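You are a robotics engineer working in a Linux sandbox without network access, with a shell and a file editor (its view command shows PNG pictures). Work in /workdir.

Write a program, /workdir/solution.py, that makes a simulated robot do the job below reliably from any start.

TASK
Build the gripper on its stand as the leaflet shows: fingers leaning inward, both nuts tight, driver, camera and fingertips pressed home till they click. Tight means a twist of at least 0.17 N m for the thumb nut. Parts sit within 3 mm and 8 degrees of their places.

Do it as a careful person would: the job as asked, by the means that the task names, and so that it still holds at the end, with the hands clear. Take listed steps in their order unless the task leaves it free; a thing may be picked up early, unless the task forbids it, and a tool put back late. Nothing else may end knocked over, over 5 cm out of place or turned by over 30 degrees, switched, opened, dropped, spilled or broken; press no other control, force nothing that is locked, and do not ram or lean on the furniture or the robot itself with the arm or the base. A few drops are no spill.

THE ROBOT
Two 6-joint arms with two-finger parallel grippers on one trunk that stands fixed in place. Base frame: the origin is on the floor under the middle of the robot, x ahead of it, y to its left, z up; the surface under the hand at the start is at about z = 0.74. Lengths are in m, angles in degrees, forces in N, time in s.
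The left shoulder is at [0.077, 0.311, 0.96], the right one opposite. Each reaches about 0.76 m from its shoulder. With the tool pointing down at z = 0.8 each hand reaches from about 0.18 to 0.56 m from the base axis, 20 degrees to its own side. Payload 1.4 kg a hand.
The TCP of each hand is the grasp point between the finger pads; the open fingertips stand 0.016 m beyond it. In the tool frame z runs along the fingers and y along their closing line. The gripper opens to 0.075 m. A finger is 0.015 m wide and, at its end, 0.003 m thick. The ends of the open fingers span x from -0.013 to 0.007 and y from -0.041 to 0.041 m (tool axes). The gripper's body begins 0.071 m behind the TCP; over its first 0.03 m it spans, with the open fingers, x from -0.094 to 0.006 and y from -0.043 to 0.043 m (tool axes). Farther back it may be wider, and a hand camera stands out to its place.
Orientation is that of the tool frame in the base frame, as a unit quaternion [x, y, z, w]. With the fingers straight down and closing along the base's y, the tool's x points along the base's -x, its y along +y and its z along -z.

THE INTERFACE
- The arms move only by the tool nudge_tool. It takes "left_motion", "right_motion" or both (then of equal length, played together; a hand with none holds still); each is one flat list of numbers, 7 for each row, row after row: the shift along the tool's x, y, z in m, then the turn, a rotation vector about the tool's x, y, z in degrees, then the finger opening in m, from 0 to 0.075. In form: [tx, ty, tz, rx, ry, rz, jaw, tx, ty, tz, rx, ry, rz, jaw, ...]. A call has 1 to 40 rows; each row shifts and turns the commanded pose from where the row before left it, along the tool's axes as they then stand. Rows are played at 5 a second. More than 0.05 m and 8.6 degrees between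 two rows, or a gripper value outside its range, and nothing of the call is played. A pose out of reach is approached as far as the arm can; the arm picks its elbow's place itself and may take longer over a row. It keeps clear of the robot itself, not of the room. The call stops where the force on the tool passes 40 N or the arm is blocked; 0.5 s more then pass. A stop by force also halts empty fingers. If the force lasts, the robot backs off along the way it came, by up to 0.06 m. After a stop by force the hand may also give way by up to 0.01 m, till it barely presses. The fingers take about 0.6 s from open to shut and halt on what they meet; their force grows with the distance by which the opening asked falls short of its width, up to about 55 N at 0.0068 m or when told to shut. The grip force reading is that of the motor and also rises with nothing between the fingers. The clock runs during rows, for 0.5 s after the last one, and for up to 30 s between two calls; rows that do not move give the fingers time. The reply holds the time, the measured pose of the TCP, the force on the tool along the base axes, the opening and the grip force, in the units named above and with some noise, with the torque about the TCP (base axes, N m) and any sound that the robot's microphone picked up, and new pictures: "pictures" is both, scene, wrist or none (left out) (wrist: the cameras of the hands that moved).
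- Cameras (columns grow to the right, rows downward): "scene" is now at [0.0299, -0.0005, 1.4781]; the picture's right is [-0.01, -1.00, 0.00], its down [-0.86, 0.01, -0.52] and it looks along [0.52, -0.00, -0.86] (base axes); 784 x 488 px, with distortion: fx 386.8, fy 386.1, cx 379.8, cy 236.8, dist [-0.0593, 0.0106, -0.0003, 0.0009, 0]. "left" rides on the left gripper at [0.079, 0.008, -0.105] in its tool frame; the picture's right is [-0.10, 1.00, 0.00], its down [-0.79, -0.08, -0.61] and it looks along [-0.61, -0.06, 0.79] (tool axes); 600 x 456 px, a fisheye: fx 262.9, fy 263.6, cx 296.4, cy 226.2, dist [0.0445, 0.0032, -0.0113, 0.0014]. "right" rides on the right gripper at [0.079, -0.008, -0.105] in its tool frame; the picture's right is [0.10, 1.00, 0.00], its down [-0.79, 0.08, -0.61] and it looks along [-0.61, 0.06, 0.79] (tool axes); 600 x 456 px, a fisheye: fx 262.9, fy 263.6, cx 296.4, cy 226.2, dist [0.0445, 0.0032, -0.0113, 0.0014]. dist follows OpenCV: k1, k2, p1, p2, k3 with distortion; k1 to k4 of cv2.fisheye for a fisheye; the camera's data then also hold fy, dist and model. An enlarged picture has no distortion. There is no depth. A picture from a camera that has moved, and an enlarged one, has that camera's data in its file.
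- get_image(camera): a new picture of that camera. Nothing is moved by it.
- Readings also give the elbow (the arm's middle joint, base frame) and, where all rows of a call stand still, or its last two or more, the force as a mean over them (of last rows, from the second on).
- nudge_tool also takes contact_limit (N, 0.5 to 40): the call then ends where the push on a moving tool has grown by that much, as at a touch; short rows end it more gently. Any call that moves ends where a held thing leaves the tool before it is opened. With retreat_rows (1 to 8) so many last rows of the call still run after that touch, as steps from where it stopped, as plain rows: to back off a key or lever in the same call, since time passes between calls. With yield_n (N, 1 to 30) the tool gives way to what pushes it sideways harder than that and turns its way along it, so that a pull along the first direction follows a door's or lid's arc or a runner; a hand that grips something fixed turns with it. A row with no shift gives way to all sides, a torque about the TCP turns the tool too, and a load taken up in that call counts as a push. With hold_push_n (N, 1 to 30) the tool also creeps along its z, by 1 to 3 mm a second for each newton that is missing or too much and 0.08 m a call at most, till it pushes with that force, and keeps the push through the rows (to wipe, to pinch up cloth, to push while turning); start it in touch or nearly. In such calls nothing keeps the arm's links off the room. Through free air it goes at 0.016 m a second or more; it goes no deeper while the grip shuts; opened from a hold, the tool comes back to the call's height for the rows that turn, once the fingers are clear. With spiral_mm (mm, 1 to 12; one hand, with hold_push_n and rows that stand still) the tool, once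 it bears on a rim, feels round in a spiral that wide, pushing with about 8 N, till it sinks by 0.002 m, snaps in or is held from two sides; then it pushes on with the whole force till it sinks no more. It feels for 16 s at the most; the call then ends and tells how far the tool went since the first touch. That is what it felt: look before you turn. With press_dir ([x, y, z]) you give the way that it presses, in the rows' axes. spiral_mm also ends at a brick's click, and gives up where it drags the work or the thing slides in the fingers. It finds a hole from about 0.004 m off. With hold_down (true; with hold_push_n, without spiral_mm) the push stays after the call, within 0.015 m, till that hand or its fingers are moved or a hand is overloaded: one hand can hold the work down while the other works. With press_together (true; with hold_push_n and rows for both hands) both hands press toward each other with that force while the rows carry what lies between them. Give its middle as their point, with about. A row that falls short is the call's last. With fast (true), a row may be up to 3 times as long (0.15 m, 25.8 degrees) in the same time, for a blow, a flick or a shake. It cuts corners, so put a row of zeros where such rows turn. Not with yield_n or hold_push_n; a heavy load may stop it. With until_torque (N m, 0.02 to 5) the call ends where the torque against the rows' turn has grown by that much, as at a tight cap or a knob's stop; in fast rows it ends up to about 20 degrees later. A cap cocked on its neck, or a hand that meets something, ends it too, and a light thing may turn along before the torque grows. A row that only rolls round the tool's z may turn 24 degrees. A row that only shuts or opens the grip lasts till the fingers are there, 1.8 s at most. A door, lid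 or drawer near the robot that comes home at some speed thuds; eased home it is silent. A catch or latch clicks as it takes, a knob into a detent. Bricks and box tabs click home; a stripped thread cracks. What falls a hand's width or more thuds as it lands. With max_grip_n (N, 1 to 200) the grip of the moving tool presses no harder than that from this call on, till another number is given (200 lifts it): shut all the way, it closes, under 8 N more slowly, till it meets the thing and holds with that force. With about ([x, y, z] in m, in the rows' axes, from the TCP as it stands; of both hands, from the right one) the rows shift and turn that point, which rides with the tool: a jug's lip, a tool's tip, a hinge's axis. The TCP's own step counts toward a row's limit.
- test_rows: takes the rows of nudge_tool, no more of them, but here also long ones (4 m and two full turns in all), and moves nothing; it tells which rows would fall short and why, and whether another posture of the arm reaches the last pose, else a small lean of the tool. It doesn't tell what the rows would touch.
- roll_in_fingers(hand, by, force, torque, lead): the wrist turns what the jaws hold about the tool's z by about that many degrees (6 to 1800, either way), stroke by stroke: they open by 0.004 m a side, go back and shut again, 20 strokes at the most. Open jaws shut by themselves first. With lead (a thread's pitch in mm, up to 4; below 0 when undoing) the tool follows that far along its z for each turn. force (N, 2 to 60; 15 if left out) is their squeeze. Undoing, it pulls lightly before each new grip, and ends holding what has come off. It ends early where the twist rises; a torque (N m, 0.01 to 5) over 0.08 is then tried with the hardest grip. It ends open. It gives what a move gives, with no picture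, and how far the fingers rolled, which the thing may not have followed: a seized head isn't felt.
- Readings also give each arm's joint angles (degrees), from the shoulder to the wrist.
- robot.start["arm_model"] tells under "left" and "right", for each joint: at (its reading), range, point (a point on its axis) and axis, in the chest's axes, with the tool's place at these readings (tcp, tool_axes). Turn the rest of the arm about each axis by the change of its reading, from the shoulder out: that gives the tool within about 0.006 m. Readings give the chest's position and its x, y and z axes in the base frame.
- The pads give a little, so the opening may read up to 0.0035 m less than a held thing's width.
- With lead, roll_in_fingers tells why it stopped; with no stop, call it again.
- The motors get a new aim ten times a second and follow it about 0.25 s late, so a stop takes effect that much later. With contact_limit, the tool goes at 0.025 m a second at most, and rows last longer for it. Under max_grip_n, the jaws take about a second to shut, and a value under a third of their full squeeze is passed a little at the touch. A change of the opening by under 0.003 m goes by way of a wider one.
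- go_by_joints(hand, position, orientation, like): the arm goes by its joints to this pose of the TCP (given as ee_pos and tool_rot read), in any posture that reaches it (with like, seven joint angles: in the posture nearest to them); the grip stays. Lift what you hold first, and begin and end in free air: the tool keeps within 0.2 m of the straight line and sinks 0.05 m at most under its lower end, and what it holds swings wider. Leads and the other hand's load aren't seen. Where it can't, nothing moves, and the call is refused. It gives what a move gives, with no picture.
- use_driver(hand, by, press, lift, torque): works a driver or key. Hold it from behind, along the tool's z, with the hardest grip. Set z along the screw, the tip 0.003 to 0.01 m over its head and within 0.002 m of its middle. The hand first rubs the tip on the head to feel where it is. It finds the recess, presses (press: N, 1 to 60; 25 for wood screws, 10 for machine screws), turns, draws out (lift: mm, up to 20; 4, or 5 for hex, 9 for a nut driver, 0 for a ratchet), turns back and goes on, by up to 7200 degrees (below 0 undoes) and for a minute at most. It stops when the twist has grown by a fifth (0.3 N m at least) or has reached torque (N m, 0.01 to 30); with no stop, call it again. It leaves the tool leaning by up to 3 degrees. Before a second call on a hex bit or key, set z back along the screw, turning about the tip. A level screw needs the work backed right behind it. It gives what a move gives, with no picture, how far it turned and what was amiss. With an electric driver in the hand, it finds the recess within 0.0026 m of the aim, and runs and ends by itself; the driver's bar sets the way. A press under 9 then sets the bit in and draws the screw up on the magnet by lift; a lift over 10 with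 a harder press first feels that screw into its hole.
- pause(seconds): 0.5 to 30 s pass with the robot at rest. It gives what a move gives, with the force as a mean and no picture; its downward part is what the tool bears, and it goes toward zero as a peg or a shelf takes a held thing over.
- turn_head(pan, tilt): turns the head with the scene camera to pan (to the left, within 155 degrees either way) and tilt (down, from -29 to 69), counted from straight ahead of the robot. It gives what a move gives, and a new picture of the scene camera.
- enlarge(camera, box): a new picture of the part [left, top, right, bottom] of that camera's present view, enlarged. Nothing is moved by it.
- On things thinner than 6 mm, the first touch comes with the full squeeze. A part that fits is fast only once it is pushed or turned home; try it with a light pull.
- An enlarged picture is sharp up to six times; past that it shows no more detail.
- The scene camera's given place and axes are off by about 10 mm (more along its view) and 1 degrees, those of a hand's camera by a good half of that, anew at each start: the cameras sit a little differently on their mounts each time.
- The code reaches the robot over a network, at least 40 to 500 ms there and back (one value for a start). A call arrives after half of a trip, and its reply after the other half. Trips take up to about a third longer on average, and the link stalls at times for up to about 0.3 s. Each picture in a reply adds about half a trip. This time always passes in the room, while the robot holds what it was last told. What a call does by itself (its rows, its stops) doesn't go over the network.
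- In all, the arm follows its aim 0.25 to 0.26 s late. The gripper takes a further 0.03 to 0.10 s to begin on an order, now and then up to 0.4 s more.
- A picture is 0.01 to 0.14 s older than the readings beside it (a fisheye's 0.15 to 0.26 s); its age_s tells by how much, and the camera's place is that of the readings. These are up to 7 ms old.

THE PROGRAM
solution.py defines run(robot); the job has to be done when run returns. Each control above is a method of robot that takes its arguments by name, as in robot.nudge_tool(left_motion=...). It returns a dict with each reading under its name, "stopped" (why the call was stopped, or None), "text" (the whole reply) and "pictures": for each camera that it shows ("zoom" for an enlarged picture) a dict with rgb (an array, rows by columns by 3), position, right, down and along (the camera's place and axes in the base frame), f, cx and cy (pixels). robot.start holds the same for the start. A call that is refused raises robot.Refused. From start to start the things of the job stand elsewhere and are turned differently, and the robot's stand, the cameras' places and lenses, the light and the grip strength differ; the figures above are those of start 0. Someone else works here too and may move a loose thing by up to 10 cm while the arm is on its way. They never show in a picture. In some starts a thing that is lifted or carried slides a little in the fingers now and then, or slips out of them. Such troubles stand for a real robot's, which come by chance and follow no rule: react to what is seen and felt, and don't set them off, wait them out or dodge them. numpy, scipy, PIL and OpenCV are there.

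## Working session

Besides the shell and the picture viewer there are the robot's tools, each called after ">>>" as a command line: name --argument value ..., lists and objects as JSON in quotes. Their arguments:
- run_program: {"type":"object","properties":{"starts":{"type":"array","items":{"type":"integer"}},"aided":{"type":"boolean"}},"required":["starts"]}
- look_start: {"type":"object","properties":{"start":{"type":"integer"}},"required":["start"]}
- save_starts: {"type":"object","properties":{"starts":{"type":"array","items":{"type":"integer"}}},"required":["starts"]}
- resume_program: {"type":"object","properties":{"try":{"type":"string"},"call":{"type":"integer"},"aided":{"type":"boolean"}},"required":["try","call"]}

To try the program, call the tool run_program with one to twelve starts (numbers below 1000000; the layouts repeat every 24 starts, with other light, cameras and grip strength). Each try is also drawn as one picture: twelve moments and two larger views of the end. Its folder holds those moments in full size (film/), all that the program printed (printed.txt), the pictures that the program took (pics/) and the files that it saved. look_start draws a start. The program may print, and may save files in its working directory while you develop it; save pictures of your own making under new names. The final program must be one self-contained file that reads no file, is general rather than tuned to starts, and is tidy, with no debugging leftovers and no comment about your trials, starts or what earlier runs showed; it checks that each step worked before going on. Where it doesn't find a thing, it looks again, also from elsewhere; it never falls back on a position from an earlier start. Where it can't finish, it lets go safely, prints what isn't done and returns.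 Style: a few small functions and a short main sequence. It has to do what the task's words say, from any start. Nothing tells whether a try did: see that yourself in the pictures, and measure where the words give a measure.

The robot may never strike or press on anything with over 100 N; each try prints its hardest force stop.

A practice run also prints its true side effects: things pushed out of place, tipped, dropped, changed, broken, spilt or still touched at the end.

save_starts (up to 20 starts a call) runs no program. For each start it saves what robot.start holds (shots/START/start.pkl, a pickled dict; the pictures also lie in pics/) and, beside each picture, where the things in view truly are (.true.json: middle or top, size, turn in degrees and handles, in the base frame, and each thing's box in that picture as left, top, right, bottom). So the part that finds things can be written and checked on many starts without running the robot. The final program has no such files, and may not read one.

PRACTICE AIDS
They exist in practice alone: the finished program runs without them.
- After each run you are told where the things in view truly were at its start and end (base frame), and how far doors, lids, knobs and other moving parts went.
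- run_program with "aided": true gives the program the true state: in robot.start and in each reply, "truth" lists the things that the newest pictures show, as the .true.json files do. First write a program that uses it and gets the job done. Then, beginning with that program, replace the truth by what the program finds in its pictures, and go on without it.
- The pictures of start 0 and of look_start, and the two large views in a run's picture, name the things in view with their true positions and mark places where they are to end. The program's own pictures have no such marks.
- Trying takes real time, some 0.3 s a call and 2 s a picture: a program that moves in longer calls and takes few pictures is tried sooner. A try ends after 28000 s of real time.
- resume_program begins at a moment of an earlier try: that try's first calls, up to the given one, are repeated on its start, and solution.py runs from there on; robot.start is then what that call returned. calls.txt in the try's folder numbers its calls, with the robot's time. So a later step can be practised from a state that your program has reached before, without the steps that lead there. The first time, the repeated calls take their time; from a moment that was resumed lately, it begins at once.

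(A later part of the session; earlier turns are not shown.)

```bash
cd /workdir && cat src/f_arm.py src/g_plan.py
```

```text
# ---------------------------------------------------------------- one arm, and how far its readings are off

OPEN = 0.075
RUN_IN = 0.015
MOUNT = {"left": pose((0.079, 0.008, -0.105), rot(np.radians((-28.43, -31.39, 91.75)))),
         "right": pose((0.079, -0.008, -0.105), rot(np.radians((-30.58, -27.70, 81.06))))}

# How far off things may be: each joint, the bench's place and turn, and the tool's place and turn in one posture.
ARM_DOUBT = np.r_[[2.2 * DEG] * 6, 0.015, 0.015, 0.008, np.radians((0.4, 0.4, 0.8)), [1.3 * MM] * 3, [0.22 * DEG] * 3]
LOCAL = np.arange(18) >= 12
# Turns that take up the play of the joints that gravity leaves slack, and the joints' stiffness in N m per radian.
PLAY = np.radians((0.7, 0, 0, 0, -1.8, 1.6))
STIFFNESS = np.array([400, 400, 400, 26, 26, 26])
MOST_LAG = np.radians((2, 4, 8, 6, 4, 4))


class Trouble(Exception):
    """A step did not work."""


def twist(frame):
    return np.r_[frame[:3, 3], rotvec(frame)]


class Arm:
    """Moves one arm. Poses named reading or command are the motors'; all others are true ones."""

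    def __init__(self, robot, hand, sounds):
        self.robot, self.hand, self.sounds = robot, hand, sounds
        self.error, self.doubt = np.zeros(len(ARM_DOUBT)), np.diag(ARM_DOUBT ** 2)
        self.mount, self.mount_quality = MOUNT[hand], 0.3
        self.held, self.hold, self.hold_quality = None, None, 1.0
        self.base, self.lag, self.target, self.mishaps = np.zeros(3), np.zeros(6), None, []
        self.joints = joints_of(robot.start, hand)
        self.take(robot.start)
        self.command, self.jaw, self.anchored = self.reading, min(self.width, OPEN), False

    def take(self, reply):
        joints = joints_of(reply, self.hand)
        kept = np.exp(-norm(joints - self.joints) * LOCAL)
        self.error = self.error * kept
        self.doubt = self.doubt * np.outer(kept, kept) + np.diag((1 - kept ** 2) * ARM_DOUBT ** 2)
        self.sounds += re.findall(r"\b(snap|pop)\b", reply["text"])
        self.reply, self.joints = reply, joints
        self.width, self.force = reply[self.hand + "_width"], reply[self.hand + "_ft_force"]
        self.reading = pose(reply[self.hand + "_ee_pos"], Rotation.from_quat(reply[self.hand + "_tool_rot"]).as_matrix())
        return reply

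    def truly(self, joints, error=None):
        """Where the tool is at these joint readings."""
        error = self.error if error is None else error
        tool = pose(error[6:9], rot(error[9:12])) @ links(self.hand, joints + error[:6])[-1]
        return pose(tool[:3, 3] + error[12:15], rot(error[15:]) @ tool[:3, :3])

    def solve(self, tools):
        """The joint readings that bring the tool to these poses, and the room that the joints have left."""
        plain = pose(matrix=rot(-self.error[15:])) @ tools
        plain[..., :3, 3] = tools[..., :3, 3] - self.error[12:15]
        joints, room = solve_joints(self.hand, inv(pose(self.error[6:9], rot(self.error[9:12]))) @ plain, self.error[:6])
        return joints, np.minimum(room, solve_joints(self.hand, pose(-self.base) @ tools)[1])

    def bend(self, joints):
        """How far the elbow is from straight, as it is read or as it truly is."""
        true = solve_joints(self.hand, pose(-self.base) @ self.truly(joints))[0]
        return max(min(joints[2], true[2]) - JOINT_LOW[2], 10 * DEG)

    def blur(self, joints):
        """How far off the tool may be at these joint readings."""
        here = self.truly(joints)[:3, 3]
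        slopes = np.array([self.truly(joints, self.error + step)[:3, 3] - here for step in np.eye(18) * 1e-5]) * 1e5
        return np.sqrt(np.trace(slopes.T @ self.doubt @ slopes))

    def tool_with(self, error):
        return self.truly(self.joints, error) @ inv(links(self.hand, self.joints)[-1]) @ self.reading

    @property
    def tool(self):
        return self.tool_with(self.error)

    @property
    def camera(self):
        return self.tool @ self.mount

    @property
    def load(self):
        """The pose of the held part."""
        return self.tool @ self.hold

    @property
    def goal(self):
        """The true pose that the present command stands for."""
        return self.truly(solve_joints(self.hand, self.command)[0])

    def camera_slopes(self):
        back = inv(self.camera)
        return np.column_stack([twist(back @ self.tool_with(self.error + step) @ self.mount) * 1e5
                                for step in np.eye(len(self.error)) * 1e-5])

    def camera_doubt(self):
        """A root of the doubt in the camera's pose for a new picture."""
        self.doubt = self.doubt + np.diag(0.3 * LOCAL * ARM_DOUBT ** 2)
        slopes = self.camera_slopes()
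        return np.linalg.cholesky(slopes @ self.doubt @ slopes.T)

    def learn(self, camera, spread):
        """Takes in where a picture showed the camera to be."""
        slopes = self.camera_slopes()
        before = slopes @ self.doubt @ slopes.T
        gain = self.doubt @ slopes.T @ np.linalg.inv(before)
        for _ in range(3):
            self.error = self.error + gain @ twist(inv(self.camera) @ camera)
        self.doubt = self.doubt - gain @ (before - spread) @ gain.T

    def own_scene(self):
        """The hand and what it holds, as they stand in the way of its camera."""
        tool = inv(self.mount)
        return hand_scene(tool, self.width) + ([(self.held.body, tool @ self.hold, False)] if self.held else [])

    def rows(self, commands):
        """Rows to these commands, rounded as the robot rounds them."""
        rows = []
        for target in commands:
            start, (distance, angle) = self.command, apart(self.command, target)
            count = 1 + int(max(distance / 0.048, angle / 8.4))
            for share in np.arange(1, count + 1) / count:
                step = inv(self.command) @ between(start, target, share)
                shift, turn = step[:3, 3].round(4), np.degrees(rotvec(step)).round(2)
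                self.command = self.command @ pose(shift, rot(np.radians(turn)))
                rows.append([*shift, *turn, self.jaw])
        return rows

    def through(self, way):
        return self.rows([links(self.hand, within_limits(joints))[-1] for joints in way])

    def shift(self, by, stride):
        """Rows that move the tool straight by a vector, none longer than stride."""
        start, count = self.goal, 1 + int(norm(by) / stride)
        return self.through(self.solve(np.array([shifted(start, by * k / count) for k in range(1, count + 1)]))[0])

    def lower(self, tool, rise=RUN_IN):
        """Rows that rise and come down to a pose, always from one side, so that the joints trail alike each time."""
        heights = np.r_[rise, rise, np.linspace(rise, 0, 1 + round(rise / (3 * MM)))]
        aside = np.r_[0, np.minimum(heights[1:] / RUN_IN, 1)]
        joints = self.solve(np.array([shifted(tool, EZ * height) for height in heights]))[0]
        return self.through(joints + self.lag - np.outer(aside, PLAY))

    def glide(self, tool, force=0.0):
        """Rows that go slowly on to a pose and press down there with a force."""
        start, end = solve_joints(self.hand, self.command)[0], self.solve(tool)[0]
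        levers = [apply(self.truly(end - step) - self.truly(end), PAD)[2] * 1e4 for step in np.eye(6) * 1e-4]
        end = end + self.lag + force * np.divide(levers, STIFFNESS)
        distance, angle = apart(self.truly(start), self.truly(end))
        return self.through(np.linspace(start, end, 2 + int(max(distance / (2.5 * MM), angle / 1.5)))[1:])

    def wiggle(self, size):
        """Rows that shake the tool to and fro in four directions, turning it a little."""
        middle, bearing = self.command, self.joints[0]
        ends = [(side * rot(EZ * bearing) @ (x, 1.5 * y, 0), side * turn)
                for x, y, turn in ((0, 1, 0), (1, 0, 0), (0.7, 0.7, 1), (0.7, -0.7, 1)) for side in (1, 0, -1, 0)]
        return self.rows([slid(middle, (*(size * by), turn * DEG)) for by, turn in ends if size])

    def correct(self, tool, gain=1.0):
        """Takes in how far the joints stopped short of a pose."""
        self.lag = np.clip(self.lag + gain * (self.solve(tool)[0] - self.solve(self.tool)[0]), -MOST_LAG, MOST_LAG)

    def centre(self, tool, gain):
        """Takes in how far the hand stopped aside of a pose, with a gain for each of x, y and z."""
        self.correct(shifted(self.tool, np.multiply(gain, apply(tool, PAD) - apply(self.tool, PAD))))

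    def wait(self, count, jaw=None):
        self.jaw = self.jaw if jaw is None else round(float(np.clip(jaw, 0, OPEN)), 4)
        return [[0, 0, 0, 0, 0, 0, self.jaw]] * count

    def play(self, rows, pictures=None, **options):
        """Plays the rows; true if the torque that was asked for ended them. Any other stop is a trouble."""
        for first in range(0, len(rows), 40):
            last = first + 40 >= len(rows)
            if pictures and last:
                options["pictures"] = pictures
            motion = [float(value) for row in rows[first:first + 40] for value in row]
            reply = self.take(self.robot.nudge_tool(**{self.hand + "_motion": motion}, **options))
            strayed = "out of reach" in reply["text"] or last and apart(self.reading, self.command)[0] > 0.06
            stopped = reply["stopped"] or strayed and "the arm fell short of its way"
            if stopped:
                self.command, self.anchored, self.lag = self.reading, False, np.zeros(6)
            if self.held and self.width < 3 * MM:
                kind, self.held = self.held.kind, None
                raise Trouble(f"the {kind} slipped out of the fingers")
            if stopped and "torque grew" not in stopped:
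                raise Trouble(stopped)
            if stopped:
                return True
        return False

    def anchor(self):
        """Makes the robot's command the same as ours again. The hand has to be in free air."""
        if not self.anchored:
            try:
                self.take(self.robot.go_by_joints(
                    hand=self.hand, position=self.command[:3, 3].tolist(),
                    orientation=Rotation.from_matrix(self.command[:3, :3]).as_quat().tolist(),
                    like=list(self.reply[self.hand + "_joint angles"])))
                self.anchored = not self.reply["stopped"]
            except self.robot.Refused:
                self.anchored = False


# ---------------------------------------------------------------- choosing grasps and ways

PAD = np.array([0, 0, 8 * MM])
ROOMY = 0.03
ROUND = range(0, 360, 15)
ACROSS_X, ACROSS_Y = (90, 270), (0, 180)

# Where the pads may take each part: point (mm), ways to face, width (mm), and a cost for the poorer ones.
GRIPS = {
    "driver": [((0, y, z), ACROSS_X, 16, (y / 9) ** 2 + (z - 12) / 5) for y in (0, 10, -10, 17, -17) for z in (20, 26)]
              + [((x, 0, z), ACROSS_Y, 40, abs(x) + (z - 20) / 5) for x in (0, 5, -5) for z in (20, 26)],
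    "motor": [((0, 0, z), ROUND, 32, (z - 28) / 8) for z in (28, 36)],
    "channel": [((x, 0, 10), ACROSS_Y, 55.7, (x / 20) ** 2) for x in (0, 18, -18, 36, -36, 60, -60)],
    "pinion": [((0, 0, 18.5), range(0, 360, 12), 13.1, 0), ((0, 0, 4.5), range(0, 360, 18), 23.2, 1.6)],
    "slider": [((0, 0, 23), ACROSS_X, 12, 0), ((0, 0, 23), ACROSS_Y, 16, 0.5)],
    "cover": [((x, 0, 8), ACROSS_Y, 56, (x / 20) ** 2) for x in (0, 18, -18, 36, -36, 60, -60)],
    "nut": [((0, 0, 10.5), ROUND, 23.7, 0)],
    "finger": [((-2, 0, 32), ACROSS_Y, 21.2, 0), ((-6, 0, 42), ACROSS_Y, 20.6, 0.5), ((-12, 0, 63.5), ACROSS_X, 8, 1.5)],
    "fingertip": [((0, y, z), ACROSS_X, 15, (abs(y) + z - 14) / 2) for y in (0, 6, -6) for z in (14, 20)]
                 + [((0, 0, z), ACROSS_Y, 21, (z - 14) / 2) for z in (14, 20)],
    "camera": [((0, y, z), ACROSS_X, 44, abs(y) / 2 + (z - 20) / 2) for y in (0, 7, -7) for z in (20, 24)]
              + [((x, 0, z), ACROSS_Y, 22, (x / 9) ** 2 + (z - 20) / 2) for x in (0, 10, -10, 18, -18) for z in (20, 24)],
}


class Grasp:
    """A pose of the tool in a part's frame."""

    def __init__(self, tool, width, cost=0.0):
        self.tool, self.width, self.cost, self.point = tool, width, cost, apply(tool, PAD)


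def grasp_at(point, yaw, pitch, width, cost):
    tool = flat(*np.multiply(point, MM), yaw) @ pose(matrix=rot(EY * (180 - pitch) * DEG)) @ pose(-PAD)
    return Grasp(tool, width * MM, cost)


def grasps_of(kind, pitches):
    return [grasp_at(point, yaw, pitch, width, cost)
            for point, yaws, width, cost in GRIPS[kind] for yaw in yaws for pitch in pitches]


GRASPS = {kind: grasps_of(kind, (-20, -10, 0, 10, *range(18, 63, 4))) for kind in GRIPS}


def clearance(arm, tool, opening, things, joints=None, load=None):
    """The least gap between the arm and the things, the robot's own platform and, but for the fingers, the table.

    The platform counts both where it is and where the robot, going by its readings, takes it to be."""
    movers = [(body, frame, 0.0 if body in JAWS else 0.004) for body, frame, _ in hand_scene(tool, opening)]
    movers += [(LENS, tool, 0.002)] + ([(load[0], tool @ load[1], 0.0)] if load else [])
    frames = links(arm.hand, arm.solve(tool)[0] if joints is None else joints)
    bones = np.vstack([np.linspace(frames[2][:3, 3], frames[3][:3, 3], 7), frames[4][:3, 3]])
    platforms = [(PLATFORM, pose(arm.base), 0.012), (PLATFORM, tool @ inv(frames[-1]), 0.009)]
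    gap = min([ROOMY] + [apply(frame, body.corners)[:, 2].min() - TABLE_Z for body, frame, spare in movers if spare])
    for other, there, shy in [(t.body, t.frame, 0.0) for t in things] + platforms:
        back, middle = inv(there), apply(there, other.middle)
        gap = other.gap(apply(back, bones), gap + 0.05) - 0.05
        for body, frame, spare in movers:
            if norm(apply(frame, body.middle) - middle) < body.radius + other.radius + gap:
                gap = other.gap(apply(back @ frame, body.probes), gap + spare + shy)
                gap = body.gap(apply(inv(frame) @ there, other.probes), gap) - spare - shy
    return gap


def strain(arm, tools, rise):
    """A cost for working at these poses and that far above them: more near a mishap, infinite out of reach."""
    above = tools.copy()
    above[..., 2, 3] += rise
    room = np.minimum(arm.solve(tools)[1], arm.solve(above)[1] + 1)
    lean = np.degrees(np.arccos(np.clip(-0.985 * tools[..., 2, 2] - 0.174 * tools[..., 2, 0], -1, 1)))
    low = (tools[..., 2, :3] @ OUTERMOST.T).min(-1) + tools[..., 2, 3] - TABLE_Z
    cost = (lean / 25) ** 2 + (np.maximum(12 - room, 0) / 4) ** 2
    for mishap in arm.mishaps:
        cost = cost + 4 * np.exp(-(((tools - mishap) / (0.5, 0.5, 0.5, 0.1)) ** 2).sum((-1, -2)))
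    return np.where((room > 3) & (low > 5 * MM), cost, np.inf)


class Site:
    """The poses in which a part may lie at one end of a move, with the cost of each arm and grasp there."""

    def __init__(self, arms, grasps, frames, things, spare, rise, weight=1.0):
        self.arms, self.grasps, self.frames, self.things = arms, grasps, np.array(frames), things
        self.spare, self.rise, self.checked = np.broadcast_to(spare, len(frames)), rise, set()
        self.tools = self.frames[None] @ np.array([grasp.tool for grasp in grasps])[:, None]
        self.cost = weight * (np.array([strain(arm, self.tools, rise) for arm in arms])
                              + np.array([grasp.cost for grasp in grasps])[:, None] / 2)

    def check(self, arm, grasp, frame):
        """Adds the cost of a tight spot to one choice; false if that had not been done yet."""
        if (arm, grasp, frame) in self.checked:
            return True
        self.checked.add((arm, grasp, frame))
        gap, opening = ROOMY, min(self.grasps[grasp].width + self.spare[frame], OPEN)
        for rise in (0, self.rise / 2, self.rise):
            if gap > MM:
                tool = shifted(self.tools[grasp, frame], EZ * rise)
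                gap = min(gap, clearance(self.arms[arm], tool, opening, self.things))
        self.cost[arm, grasp, frame] += (max(6 * MM - gap, 0) / (2.5 * MM)) ** 2 if gap > MM else np.inf
        return False


def cheapest(costs):
    return tuple(map(int, np.unravel_index(costs.argmin(), costs.shape)))


class Move:
    """The arm and grasp that best suit all the sites, and the pose at the first. With none, the cost is infinite."""

    def __init__(self, *sites):
        while True:
            total = sum(site.cost.min(2) for site in sites)
            arm, grasp = cheapest(total)
            frames = [int(site.cost[arm, grasp].argmin()) for site in sites]
            if np.isinf(total.min()) or all(site.check(arm, grasp, frame) for site, frame in zip(sites, frames)):
                break
        first, self.cost = sites[0], total.min()
        self.arm, self.grasp, self.frame = first.arms[arm], first.grasps[grasp], first.frames[frames[0]]
        self.opening = min(self.grasp.width + first.spare[frames[0]], OPEN)


def best_stop(held, anew, target):
    """The pose on the mat in which to leave a held part so that a new grasp can bring it to the target."""
    far = np.linalg.norm(held.frames[:, :3, 3] - held.arms[0].tool[:3, 3], axis=1)
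    while True:
        onward = anew.cost + target.cost.min(2, keepdims=True)
        total = held.cost[0, 0] + np.minimum(onward.min((0, 1)), 50) + 3 * far
        stop = int(total.argmin())
        choice = cheapest(onward[..., stop])
        if np.isinf(total[stop]):
            raise Trouble("there is no room on the mat")
        if all([held.check(0, 0, stop), anew.check(*choice, stop), target.check(*choice, *cheapest(target.cost[choice]))]):
            return held.frames[stop]


def raised(arm, joints, height, outward=0.0):
    """Joint readings with the tool at least that high, drawn in as far as that takes."""
    tool = arm.truly(joints)
    away = unit((tool[:3, 3] - ARM_BASE[arm.hand]) * (1, 1, 0))
    tools = np.array([shifted(tool, EZ * max(height - tool[2, 3], 0) + away * (outward - back))
                      for back in np.arange(0, 0.25, 0.005)])
    found, room = arm.solve(tools)
    return within_limits(found[np.minimum(room, min(5, arm.solve(tool)[1] - 0.5)).argmax()])


def spaced(arm, corners):
    """Joint readings along straight legs between the corners, one row apart: slower at the corners and far out."""
    way, shares = [corners[0]], np.linspace(0, 1, 13)
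    for a, b in zip(corners, corners[1:]):
        tools = [links(arm.hand, a + share * (b - a))[-1] for share in shares]
        stretch = np.diff([6 / np.sin(arm.bend(a + share * (b - a)) / 2) for share in shares])
        steps = np.maximum([max(d / 0.036, angle / 7) for d, angle in map(apart, tools, tools[1:])], abs(stretch))
        length = np.r_[0, np.cumsum(steps)]
        if length[-1] > 0.02:
            marks = np.cumsum([0.4] + [1] * int(length[-1] + 0.3) + [0.4])
            way += [a + share * (b - a) for share in np.interp(marks * length[-1] / marks[-1], length, shares)]
    return way


def gap_at(arm, joints, things):
    """The least gap that the arm and its load leave at these joint readings."""
    tool, load = arm.truly(joints), arm.held and (arm.held.body, arm.hold)
    lowest = apply(tool @ load[1], load[0].corners)[:, 2].min() if load else apply(tool, 2 * PAD)[2]
    return min(clearance(arm, tool, max(arm.width, arm.jaw), things, joints, load), lowest - TABLE_Z)


def find_way(arm, end, things):
    """Joint readings that lead from the present command to those of end, clear of everything."""
    start = solve_joints(arm.hand, arm.command)[0]
    ends = [(arm.truly(joints), gap_at(arm, joints, things)) for joints in (start, end)]

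    def spare(joints):
        """By how much the gap exceeds what is wanted; near the ends less is wanted."""
        tool = arm.truly(joints)
        wanted = [gap - 0.4 * abs(gap) - 2 * MM + 0.4 * norm((tool - there)[:2, 3]) + 0.7 * MM * apart(tool, there)[1]
                  for there, gap in ends]
        return gap_at(arm, joints, things) - min(ROOMY - MM, *wanted)

    best = (-np.inf, None)
    for outward in (0, 0.07, -0.08):
        for height in TABLE_Z + np.array([0, 0.1, 0.13, 0.16, 0.19, 0.22, 0.26, 0.3]):
            way = spaced(arm, [start, raised(arm, start, height, outward), raised(arm, end, height, outward), end])
            least = 0.0
            for joints in way[1:]:
                if least > best[0]:
                    least = min(least, spare(joints))
            if least >= 0:
                return way
            best = max(best, (least, way), key=lambda item: item[0])
    note("tight way", best[0] * 1000)  #DEV
    if best[0] < -0.02:
        raise Trouble("there is no clear way for the arm")
    return best[1]
```

```bash
cd /workdir && cat src/h_bench.py
```

```text
# ---------------------------------------------------------------- what the robot knows of the bench

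# Postures of the left arm from which its camera overlooks the mat; in the first it is out of the way.
LOOKOUTS = [(78, 0, 8, 75, 0, 0), (45, 0, 8, 60, 0, 0), (5, 0, 8, 60, 0, 0), (-35, 0, 8, 60, 0, 0),
            (-25, 32, -35, 60, 0, 0), (0, 32, -35, 60, 0, 0), (30, 32, -35, 60, 0, 0)]
SURE = 0.6
GUESSES = np.random.default_rng(0).normal(size=(14, 6)) * np.linspace(1, 3, 14)[:, None]
MOVABLE = ("slider", "finger", "fingertip")

# How far off a part may be: on the mat, in a firm grip, after sliding in the grip, in its seat, and moved there.
ON_MAT = np.r_[3 * MM, 3 * MM, 0.01 * MM, 4 * DEG]
FIRM_HOLD = np.r_[0.3 * MM, 0.2 * MM, 0.3 * MM, 0.2 * DEG, 0.3 * DEG, 0.2 * DEG]
SLID_HOLD = np.r_[3 * MM, 0.6 * MM, 3 * MM, 0.8 * DEG, 10 * DEG, 0.8 * DEG]
PLAY_IN_SEAT = np.r_[0.6 * MM, 0.3 * MM, 0.05 * MM, 0.5 * DEG, 0.5 * DEG, 0.5 * DEG]
MOVED_IN_SEAT = np.r_[3 * MM, 0.6 * MM, 0.1 * MM, 1.5 * DEG, 1.5 * DEG, 1.5 * DEG]


class Bench:
    def __init__(self, robot):
        self.robot, self.sounds = robot, []
        self.arms = [Arm(robot, hand, self.sounds) for hand in HANDS]
        self.lenses = {name: View(picture) for name, picture in robot.start["pictures"].items()}
        self.things, self.stand, self.head_error, self.leaflet_quality = [], None, np.eye(4), 0.5
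        self.mat, self.untouched = np.zeros(GROUND.shape[:2], bool), True

    def missing(self):
        known = [thing.kind for thing in self.things] + [arm.held.kind for arm in self.arms if arm.held]
        return [kind for kind in KIT if known.count(kind) < KIT[kind]]

    def besides(self, thing):
        return [other for other in self.things if other is not thing]

    def loose(self, kind):
        return [thing for thing in self.things if thing.loose and thing.kind == kind]

    def forget(self, thing):
        if thing.loose:
            self.things.remove(thing)

    def home(self, seat):
        """Whether a catch holds the part: its click was the last sound, or two hard presses found the part right down."""
        return seat.clicks and (self.sounds[-1:] == ["snap"] or seat.bottomed > 1)

    def zoom(self, name, camera, points, margin):
        """An enlarged picture of these points, with a margin (m) round them."""
        lens, points = self.lenses[name], apply(inv(camera), np.atleast_2d(points))
        pixels, size = lens.project(points), np.array([lens.width, lens.height])
        shape = size / lens.width if name == "scene" else np.ones(2)
        wide = (np.ptp(pixels, axis=0) + 2 * margin * lens.focal / norm(points.mean(0))) / shape
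        span = shape * np.clip(wide.max(), lens.width / (6 if name == "scene" else 3.3), (size / shape).min() - 2)
        corner = np.clip((pixels.min(0) + pixels.max(0) - span) / 2, 0, size - span)
        reply = self.robot.enlarge(camera=name, box=[int(value) for value in (*corner, *(corner + span))])
        return View(reply["pictures"]["zoom"])

    def find_stand(self, view):
        """Finds the stand, and by it the true height and tilt of the head's camera."""
        for spot in TopView(view, view.told).spots("stand", [])[:5]:
            rough = recognise(view, view.told, "stand", spot, [])
            frame = rough.frame
            if rough.quality > 0.4:
                near = self.zoom("scene", view.told, apply(frame, BODY["stand"].corners), 0.015)
                fit = Fit([near], lambda x: [[(BODY["stand"], inv(view.told) @ nudged(frame, x), True)]],
                          [0.02] * 3 + [2 * DEG] * 3, 18, 12)
                note("stand", rough.quality, fit.quality)  #DEV
                if fit.quality > SURE:
                    camera = level(view.told, nudged(frame, fit.x))
                    frame = camera @ inv(view.told) @ nudged(frame, fit.x)
                    self.stand = Thing("stand", flat(*frame[:2, 3], TABLE_Z, yaw_of(frame)))
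                    bins = [Thing("bin", pose(), body=body) for body in TopView(view, camera).bins()]
                    self.things, self.head_error = [self.stand, *bins], inv(view.told) @ camera
                    return

    def find_leaflet(self, view, camera):
        """Finds the leaflet, which stands behind the stand and must not be touched."""
        yaws = [yaw_of(self.stand.frame) + turn for turn in range(-9, 10, 3)]
        for x in np.arange(-0.24, 0.25, 0.06):
            fit = recognise(view, camera, "leaflet", apply(self.stand.frame, (x, 0.27, 0.1)), [], yaws=yaws)
            if fit.quality > self.leaflet_quality:
                self.things = [thing for thing in self.things if thing.kind != "leaflet"] + [Thing("leaflet", fit.frame)]
                self.leaflet_quality = fit.quality
        note("leaflet", self.leaflet_quality, [t.middle * 1000 for t in self.things if t.kind == "leaflet"])  #DEV

    def search(self, name, view, camera, hiding=()):
        """Looks for the missing parts in one picture, and forgets parts whose places it shows bare."""
        top = TopView(view, camera)
        self.mat |= top.mat
        for thing in [thing for thing in self.things if thing.loose and thing.on_mat]:
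            place = (sample(view.cover(scene_of([thing], camera)), top.pixels) > 0) & top.inside
            if place.sum() > 30 and (np.linalg.norm(top.colour[place], axis=1) < 0.16).mean() > 0.75:
                note("gone", thing.kind)  #DEV
                self.things.remove(thing)
        for kind in self.missing():
            for spot in top.spots(kind, scene_of(self.things, camera) + list(hiding))[:KIT[kind] + 2]:
                if kind in self.missing() and all(norm((t.middle - spot)[:2]) > 0.012 for t in self.things):
                    near = self.zoom(name, camera, spot, 1.2 * BODY[kind].radius + 0.02)
                    fit = (recognise if self.untouched else recognise_fallen)(
                        near, camera, kind, spot, scene_of(self.things, camera) + list(hiding))
                    note("search", name, kind, spot * 1000, fit.quality, tilt_of(fit.frame))  #DEV
                    if fit.quality > SURE:
                        self.things.append(Thing(kind, fit.frame, not self.untouched))

    def survey(self, pan=0):
        """Looks over the bench with the head; gives its camera's true pose."""
        view = View(self.robot.turn_head(pan=pan, tilt=60)["pictures"]["scene"])
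        if self.stand is None:
            self.find_stand(view)
        else:
            fit = Fit([view], lambda x: [scene_of(self.things, view.told @ nudged(self.head_error, x))],
                      [0.01] * 3 + [0.7 * DEG] * 3, 5, 12)
            self.head_error = nudged(self.head_error, fit.x * (fit.quality > 0.5))
        camera = view.told @ self.head_error
        if self.stand is not None:
            if self.leaflet_quality < 0.8:
                self.find_leaflet(view, camera)
            self.search("scene", view, camera)
        return camera

    def built(self, *kinds):
        return [thing for thing in self.things if not thing.loose and thing.kind in kinds]

    def stack(self, thing, frame):
        """The poses of a part in this pose and of the parts that are built onto it."""
        frames = {thing: frame}
        for other in self.built(*KIT):
            if other.seat.base is thing:
                frames.update(self.stack(other, frame @ other.seat.relative))
        return frames

    def find_slider(self, view, camera, slider):
        """Corrects the poses of a slider and of the parts on it, which move along the channel together."""
        def frames(x):
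            return self.stack(slider, nudged(self.stand.frame @ slider.seat.relative, x, EZ * 0.028))

        def layout(x):
            return [[(thing.body, inv(camera) @ frame, True) for thing, frame in frames(x).items()] + hiding]

        def fitted(starts):
            return max((Fit([view], layout, MOVED_IN_SEAT, 4, start=start) for start in starts), key=lambda fit: fit.support)

        hiding = scene_of([thing for thing in self.things if thing not in frames(np.zeros(6))], camera, False)
        best = fitted([(shift * MM, 0, 0, 0, lean * DEG, 0) for shift in np.arange(-9, 10, 1.5) for lean in (0, -3)])
        if best.quality < 0.7:
            best = fitted([best.x] + [(shift * MM, 0, 0, roll * DEG, -2 * DEG, 0)
                                      for shift in np.arange(-9, 10, 1.5) for roll in (-3.5, -2, 2, 3.5)])
        note("  gauge", best.quality, best.support, best.x[:3] * 1000, best.x[3:6] / DEG)  #DEV
        if best.support > 22:
            for thing, frame in frames(best.x).items():
                thing.frame = frame

    def gauge(self):
        """Measures with the head where the sliders have got to."""
        for arm in self.arms:
            self.park(arm)
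        camera, fixed = self.survey(), self.built("stand", *set(KIT).difference(MOVABLE))
        hiding = scene_of([thing for thing in self.things if thing not in fixed], camera, False)
        view = self.zoom("scene", camera, apply(self.stand.frame, EZ * 0.09), 0.08)
        fit = Fit([view], lambda x: [scene_of(fixed, nudged(camera, x)) + hiding], [0.005] * 3 + [0.3 * DEG] * 3, 6, 15)
        for slider in self.built("slider") if fit.quality > 0.45 else ():
            self.find_slider(view, nudged(camera, fit.x), slider)
        note_riders(self, view, nudged(camera, fit.x), fit.quality)  #DEV

    def find_mount(self, arm, view):
        """Finds how the hand's camera sits, from the outlines of the fingers."""
        def layout(x):
            return [hand_scene(inv(nudged(MOUNT[arm.hand], x)), arm.width, True)]

        scene = layout(np.zeros(6))[0]
        shifts = np.mgrid[-11:12, -11:12, -20:21:2].reshape(3, -1).T * MM
        scores = Trace(view, scene).scores(scene, shifts)
        fit = best_of(Fit([view], layout, [0.004, 0.004, 0.007] + [0.2 * DEG] * 3, 4, start=(*shifts[k], 0, 0, 0))
                      for k in np.argsort(-scores)[:3])
        note("mount", arm.hand, fit.x[:3] * 1000, fit.x[3:] / DEG, fit.quality)  #DEV
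        if fit.quality > arm.mount_quality:
            arm.mount, arm.mount_quality = nudged(MOUNT[arm.hand], fit.x), fit.quality

    def landmarks(self, arm):
        things = [thing for thing in self.things if thing.kind not in ("leaflet", "bin")]
        things.sort(key=lambda thing: thing.loose * norm(thing.middle - arm.tool[:3, 3] + 0.05 * EZ))
        return things[:sum(not thing.loose for thing in things) + 8]

    def locate(self, arm, view, things=None):
        """Finds where the hand truly is from a picture of its camera; false if the picture does not tell."""
        camera, root, own, things = arm.camera, arm.camera_doubt(), arm.own_scene(), things or self.landmarks(arm)
        blur = view.focal[0] * (norm(root[3:5]) + norm(root[:2]) / 0.25) / 1.5

        def layout(x):
            return [scene_of(things, nudged(camera, root @ x)) + own]

        best = Fit([view], layout, np.ones(6), np.clip(blur, 5, 12), np.clip(2.5 * blur, 8, 50))
        for start in GUESSES:
            if best.quality < SURE:
                best = best_of([best, Fit([view], layout, np.full(6, 2.0), 12, 40, start)])
        note_fix(arm, view, layout, best, root, camera)  #DEV
        if best.quality > 0.47:
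            arm.learn(nudged(camera, root @ best.x), root @ best.spread @ root.T)
        return best.quality > 0.47

    def look(self, arm, rows):
        """Plays the rows, takes a picture with the hand's camera and finds the hand's place by it."""
        arm.play(rows + arm.wait(1), "wrist")
        view = View(arm.reply["pictures"][arm.hand])
        if arm.mount_quality < 0.8 and not arm.held:
            self.find_mount(arm, view)
        self.locate(arm, view)
        return view

    def hiding(self, arm, things):
        """All but these things, as they stand in the way of the hand's camera."""
        return scene_of([thing for thing in self.things if thing not in things], arm.camera, False) + arm.own_scene()

    def refit(self, arm, view, thing):
        """Corrects the place of a thing on the mat from the hand's picture; gives how well it fits."""
        back, hiding = inv(arm.camera), self.hiding(arm, [thing])
        fit = best_of(fit_part(view, thing.body, lambda x: back @ slid(thing.frame, x), hiding, ON_MAT, sweep)
                      for sweep in (0, 8))
        note("refit", thing.kind, fit.x[:3] * 1000, yaw_of(inv(thing.frame) @ arm.camera @ fit.frame), fit.x[-1] * 100, fit.quality, fit.support)  #DEV
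        if fit.quality > 0.5:
            thing.frame = arm.camera @ fit.frame
        return fit.quality

    def find_hold(self, arm, view):
        """Finds how the held part sits between the fingers; the search is wider if it seems to have slid."""
        back, hiding = inv(arm.mount), self.hiding(arm, [])[:-1]

        def fitted(doubt, sweep=0, tilt=0):
            return fit_part(view, arm.held.body, lambda x: nudged(back, x, PAD) @ arm.hold, hiding, doubt, sweep,
                            (0, 0, 0, 0, tilt * DEG, 0))

        best = fitted(FIRM_HOLD)
        note("  held firm", best.quality, best.x[:3] * 1000, best.x[3:6] / DEG, best.x[-1] * 100, best.support)  #DEV
        if best.quality < min(0.85, arm.hold_quality - 0.04):
            best = best_of([best, fitted(FIRM_HOLD, 3)])
            for tilt in (0, 2.5, -2.5, 6, -6, 11, -11, 19, -19):
                if best.quality < 0.8:
                    best = better(best, fitted(SLID_HOLD, 9, tilt))
            note("  held wide", best.quality, best.x[:3] * 1000, best.x[3:6] / DEG, best.x[-1] * 100, best.support)  #DEV
        arm.hold_quality = best.quality if best.quality > 0.5 else 1.0
        if best.quality > 0.45:
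            arm.hold = arm.mount @ best.frame

    def close_look(self, arm, points, margin, things):
        """An enlarged picture from the hand, whose place is corrected by these things in it."""
        camera, root, view = arm.camera, arm.camera_doubt(), self.zoom(arm.hand, arm.camera, points, margin)
        hiding, scale = self.hiding(arm, things), view.focal[0] * MM / 0.16

        def layout(x):
            return [scene_of(things, nudged(camera, root @ x)) + hiding]

        fit = best_of(Fit([view], layout, np.ones(6), reach * scale, sweep * scale) for reach, sweep in ((1.5, 0), (1, 4)))
        for start in GUESSES[:10]:
            if fit.quality < 0.5:
                fit = better(fit, Fit([view], layout, np.full(6, 2.0), 2 * scale, 7 * scale, start))
        note_fix(arm, view, layout, fit, root, camera)  #DEV
        if fit.quality > 0.45:
            arm.learn(nudged(camera, root @ fit.x), root @ fit.spread @ root.T)
        return view

    def find_seat(self, arm, view, thing, lift=0.0):
        """Corrects the pose of a part on the stand, whose height is unsure by lift; gives how well it fits."""
        back, hiding = inv(arm.camera), self.hiding(arm, [thing])

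        def fitted(doubt, sweep=0, tilt=0):
            return fit_part(view, thing.body, lambda x: back @ nudged(thing.frame, x), hiding,
                            doubt + np.eye(6)[2] * lift, sweep, (0, 0, 0, 0, tilt * DEG, 0))

        best = best_of([fitted(PLAY_IN_SEAT), fitted(PLAY_IN_SEAT, 5)])
        for tilt in (0, -2.5, 2.5, -5, 5, -8, 8):
            if best.quality < 0.75:
                best = better(best, fitted(MOVED_IN_SEAT, 8 + 2 * lift / MM, tilt))
        note("  seat", thing.kind, best.quality, best.x[:3] * 1000, best.x[3:6] / DEG, best.x[-1] * 100, best.support)  #DEV
        if best.quality > 0.5 and (thing.loose or best.support > 20):
            thing.frame = arm.camera @ best.frame
        return best.quality

    def identify(self, arm, thing):
        """Finds from close by how a part lies on the mat, or forgets it."""
        view = self.close_look(arm, thing.middle, thing.body.radius + 0.035,
                               [other for other in self.landmarks(arm) if other is not thing])
        fit = recognise_fallen(view, arm.camera, thing.kind, thing.middle, self.hiding(arm, [thing]))
        thing.frame, thing.doubtful, thing.stays_in_reach = fit.frame, False, False
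        note("! identify", thing.kind, fit.quality, thing.middle * 1000, thing.frame[2, :3], true_pose(thing))  #DEV
        note_all(self, arm, view)  #DEV
        if fit.quality < 0.55:
            self.forget(thing)

    def inspect(self, arm, seat):
        """A close look at the held part, at its seat and at the part that the seat moves with.

        A finger is not followed while its tip touches it, as the hand would lever it off its post."""
        body, bearer = arm.held.body, seat.twin or (None if seat.base is self.stand else seat.base)
        points = np.vstack([apply(frame, body.corners) for frame in (seat.frame, arm.tool @ arm.hold)])
        view = self.close_look(arm, points, max(0.012, 0.06 - body.radius),
                               [thing for thing in self.landmarks(arm) if thing is not bearer])
        self.find_hold(arm, view)
        if bearer and seat.height(arm.load) > seat.entry + (0.5 if seat.clicks else -2) * MM:
            if 0 < self.find_seat(arm, view, bearer) < 0.47 and bearer.kind == "finger":
                self.things.remove(bearer)
                raise Trouble("the finger is not to be seen in its seat")
        note_all(self, arm, view)  #DEV

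    def get_bearings(self):
        """Finds the stand, the parts and the hands' true places."""
        for arm in self.arms:
            self.find_mount(arm, self.lenses[arm.hand])
            self.park(arm)
        for pan in (0, 30, -30, 0):
            if self.stand is None:
                self.survey(pan)
        if self.stand is None:
            raise Trouble("the stand is not in sight")
        offsets = []
        for arm in self.arms:
            parked = arm.reply
            arm.take(self.robot.start)
            if self.locate(arm, self.lenses[arm.hand]):
                offsets.append((arm.tool - arm.reading)[:3, 3] * (1, 1, 0))
            arm.take(parked)
        for arm in self.arms:
            arm.base = np.mean(offsets or [arm.base], 0)
        if self.missing():
            self.look_round()
        self.untouched = False

    def look_round(self, kinds=KIT):
        """Looks for missing parts of these kinds: with the head, then with each hand from several places."""
        def lacking():
            return set(kinds) & set(self.missing())

        for arm in self.arms:
            self.park(arm)
        for pan in (0, 35, -35):
            if lacking():
                self.survey(pan)
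        for arm in sorted(self.arms, key=lambda arm: norm(ARM_BASE[arm.hand] - self.stand.middle)):
            for posture in LOOKOUTS:
                if lacking():
                    self.park(arm, posture)
                    self.search(arm.hand, self.look(arm, arm.wait(1)), arm.camera, arm.own_scene())
            self.park(arm)

    def way_rows(self, arm, joints):
        arm.anchor()
        return arm.through(find_way(arm, joints, self.things)[1:])

    def park(self, arm, posture=LOOKOUTS[0]):
        joints = np.radians(posture) * np.r_[np.sign(ARM_BASE[arm.hand][1]), [1] * 5]
        if abs(arm.joints - joints).max() > 4 * DEG and gap_at(arm, joints, self.things) > 0.02:
            arm.play(self.way_rows(arm, joints))

    def travel(self, arm, tool):
        """Brings the hand to the first roomy pose above this one, with the other arm out of its way, and looks."""
        for other in self.arms:
            if other is not arm:
                self.park(other)
            other.target = tool if other is arm else None
        joints = arm.solve(tool)[0]
        if arm.blur(joints) > 6 * MM:
            self.look(arm, self.way_rows(arm, raised(arm, joints, max(tool[2, 3] + 0.05, TABLE_Z + 0.17), -0.02)))
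        tools = np.array([shifted(tool, EZ * up) for up in np.arange(0, 0.07, 0.01)])
        gaps = [min(gap_at(arm, joints, self.things), 0.012) if room > 2 else -1 for joints, room in zip(*arm.solve(tools))]
        tool = tools[np.argmax(gaps - 0.02 * tools[:, 2, 3])]
        arm.lag = np.zeros(6)
        rows = self.way_rows(arm, arm.solve(shifted(tool, EZ * RUN_IN))[0])
        return tool, self.look(arm, rows + arm.lower(tool))
```

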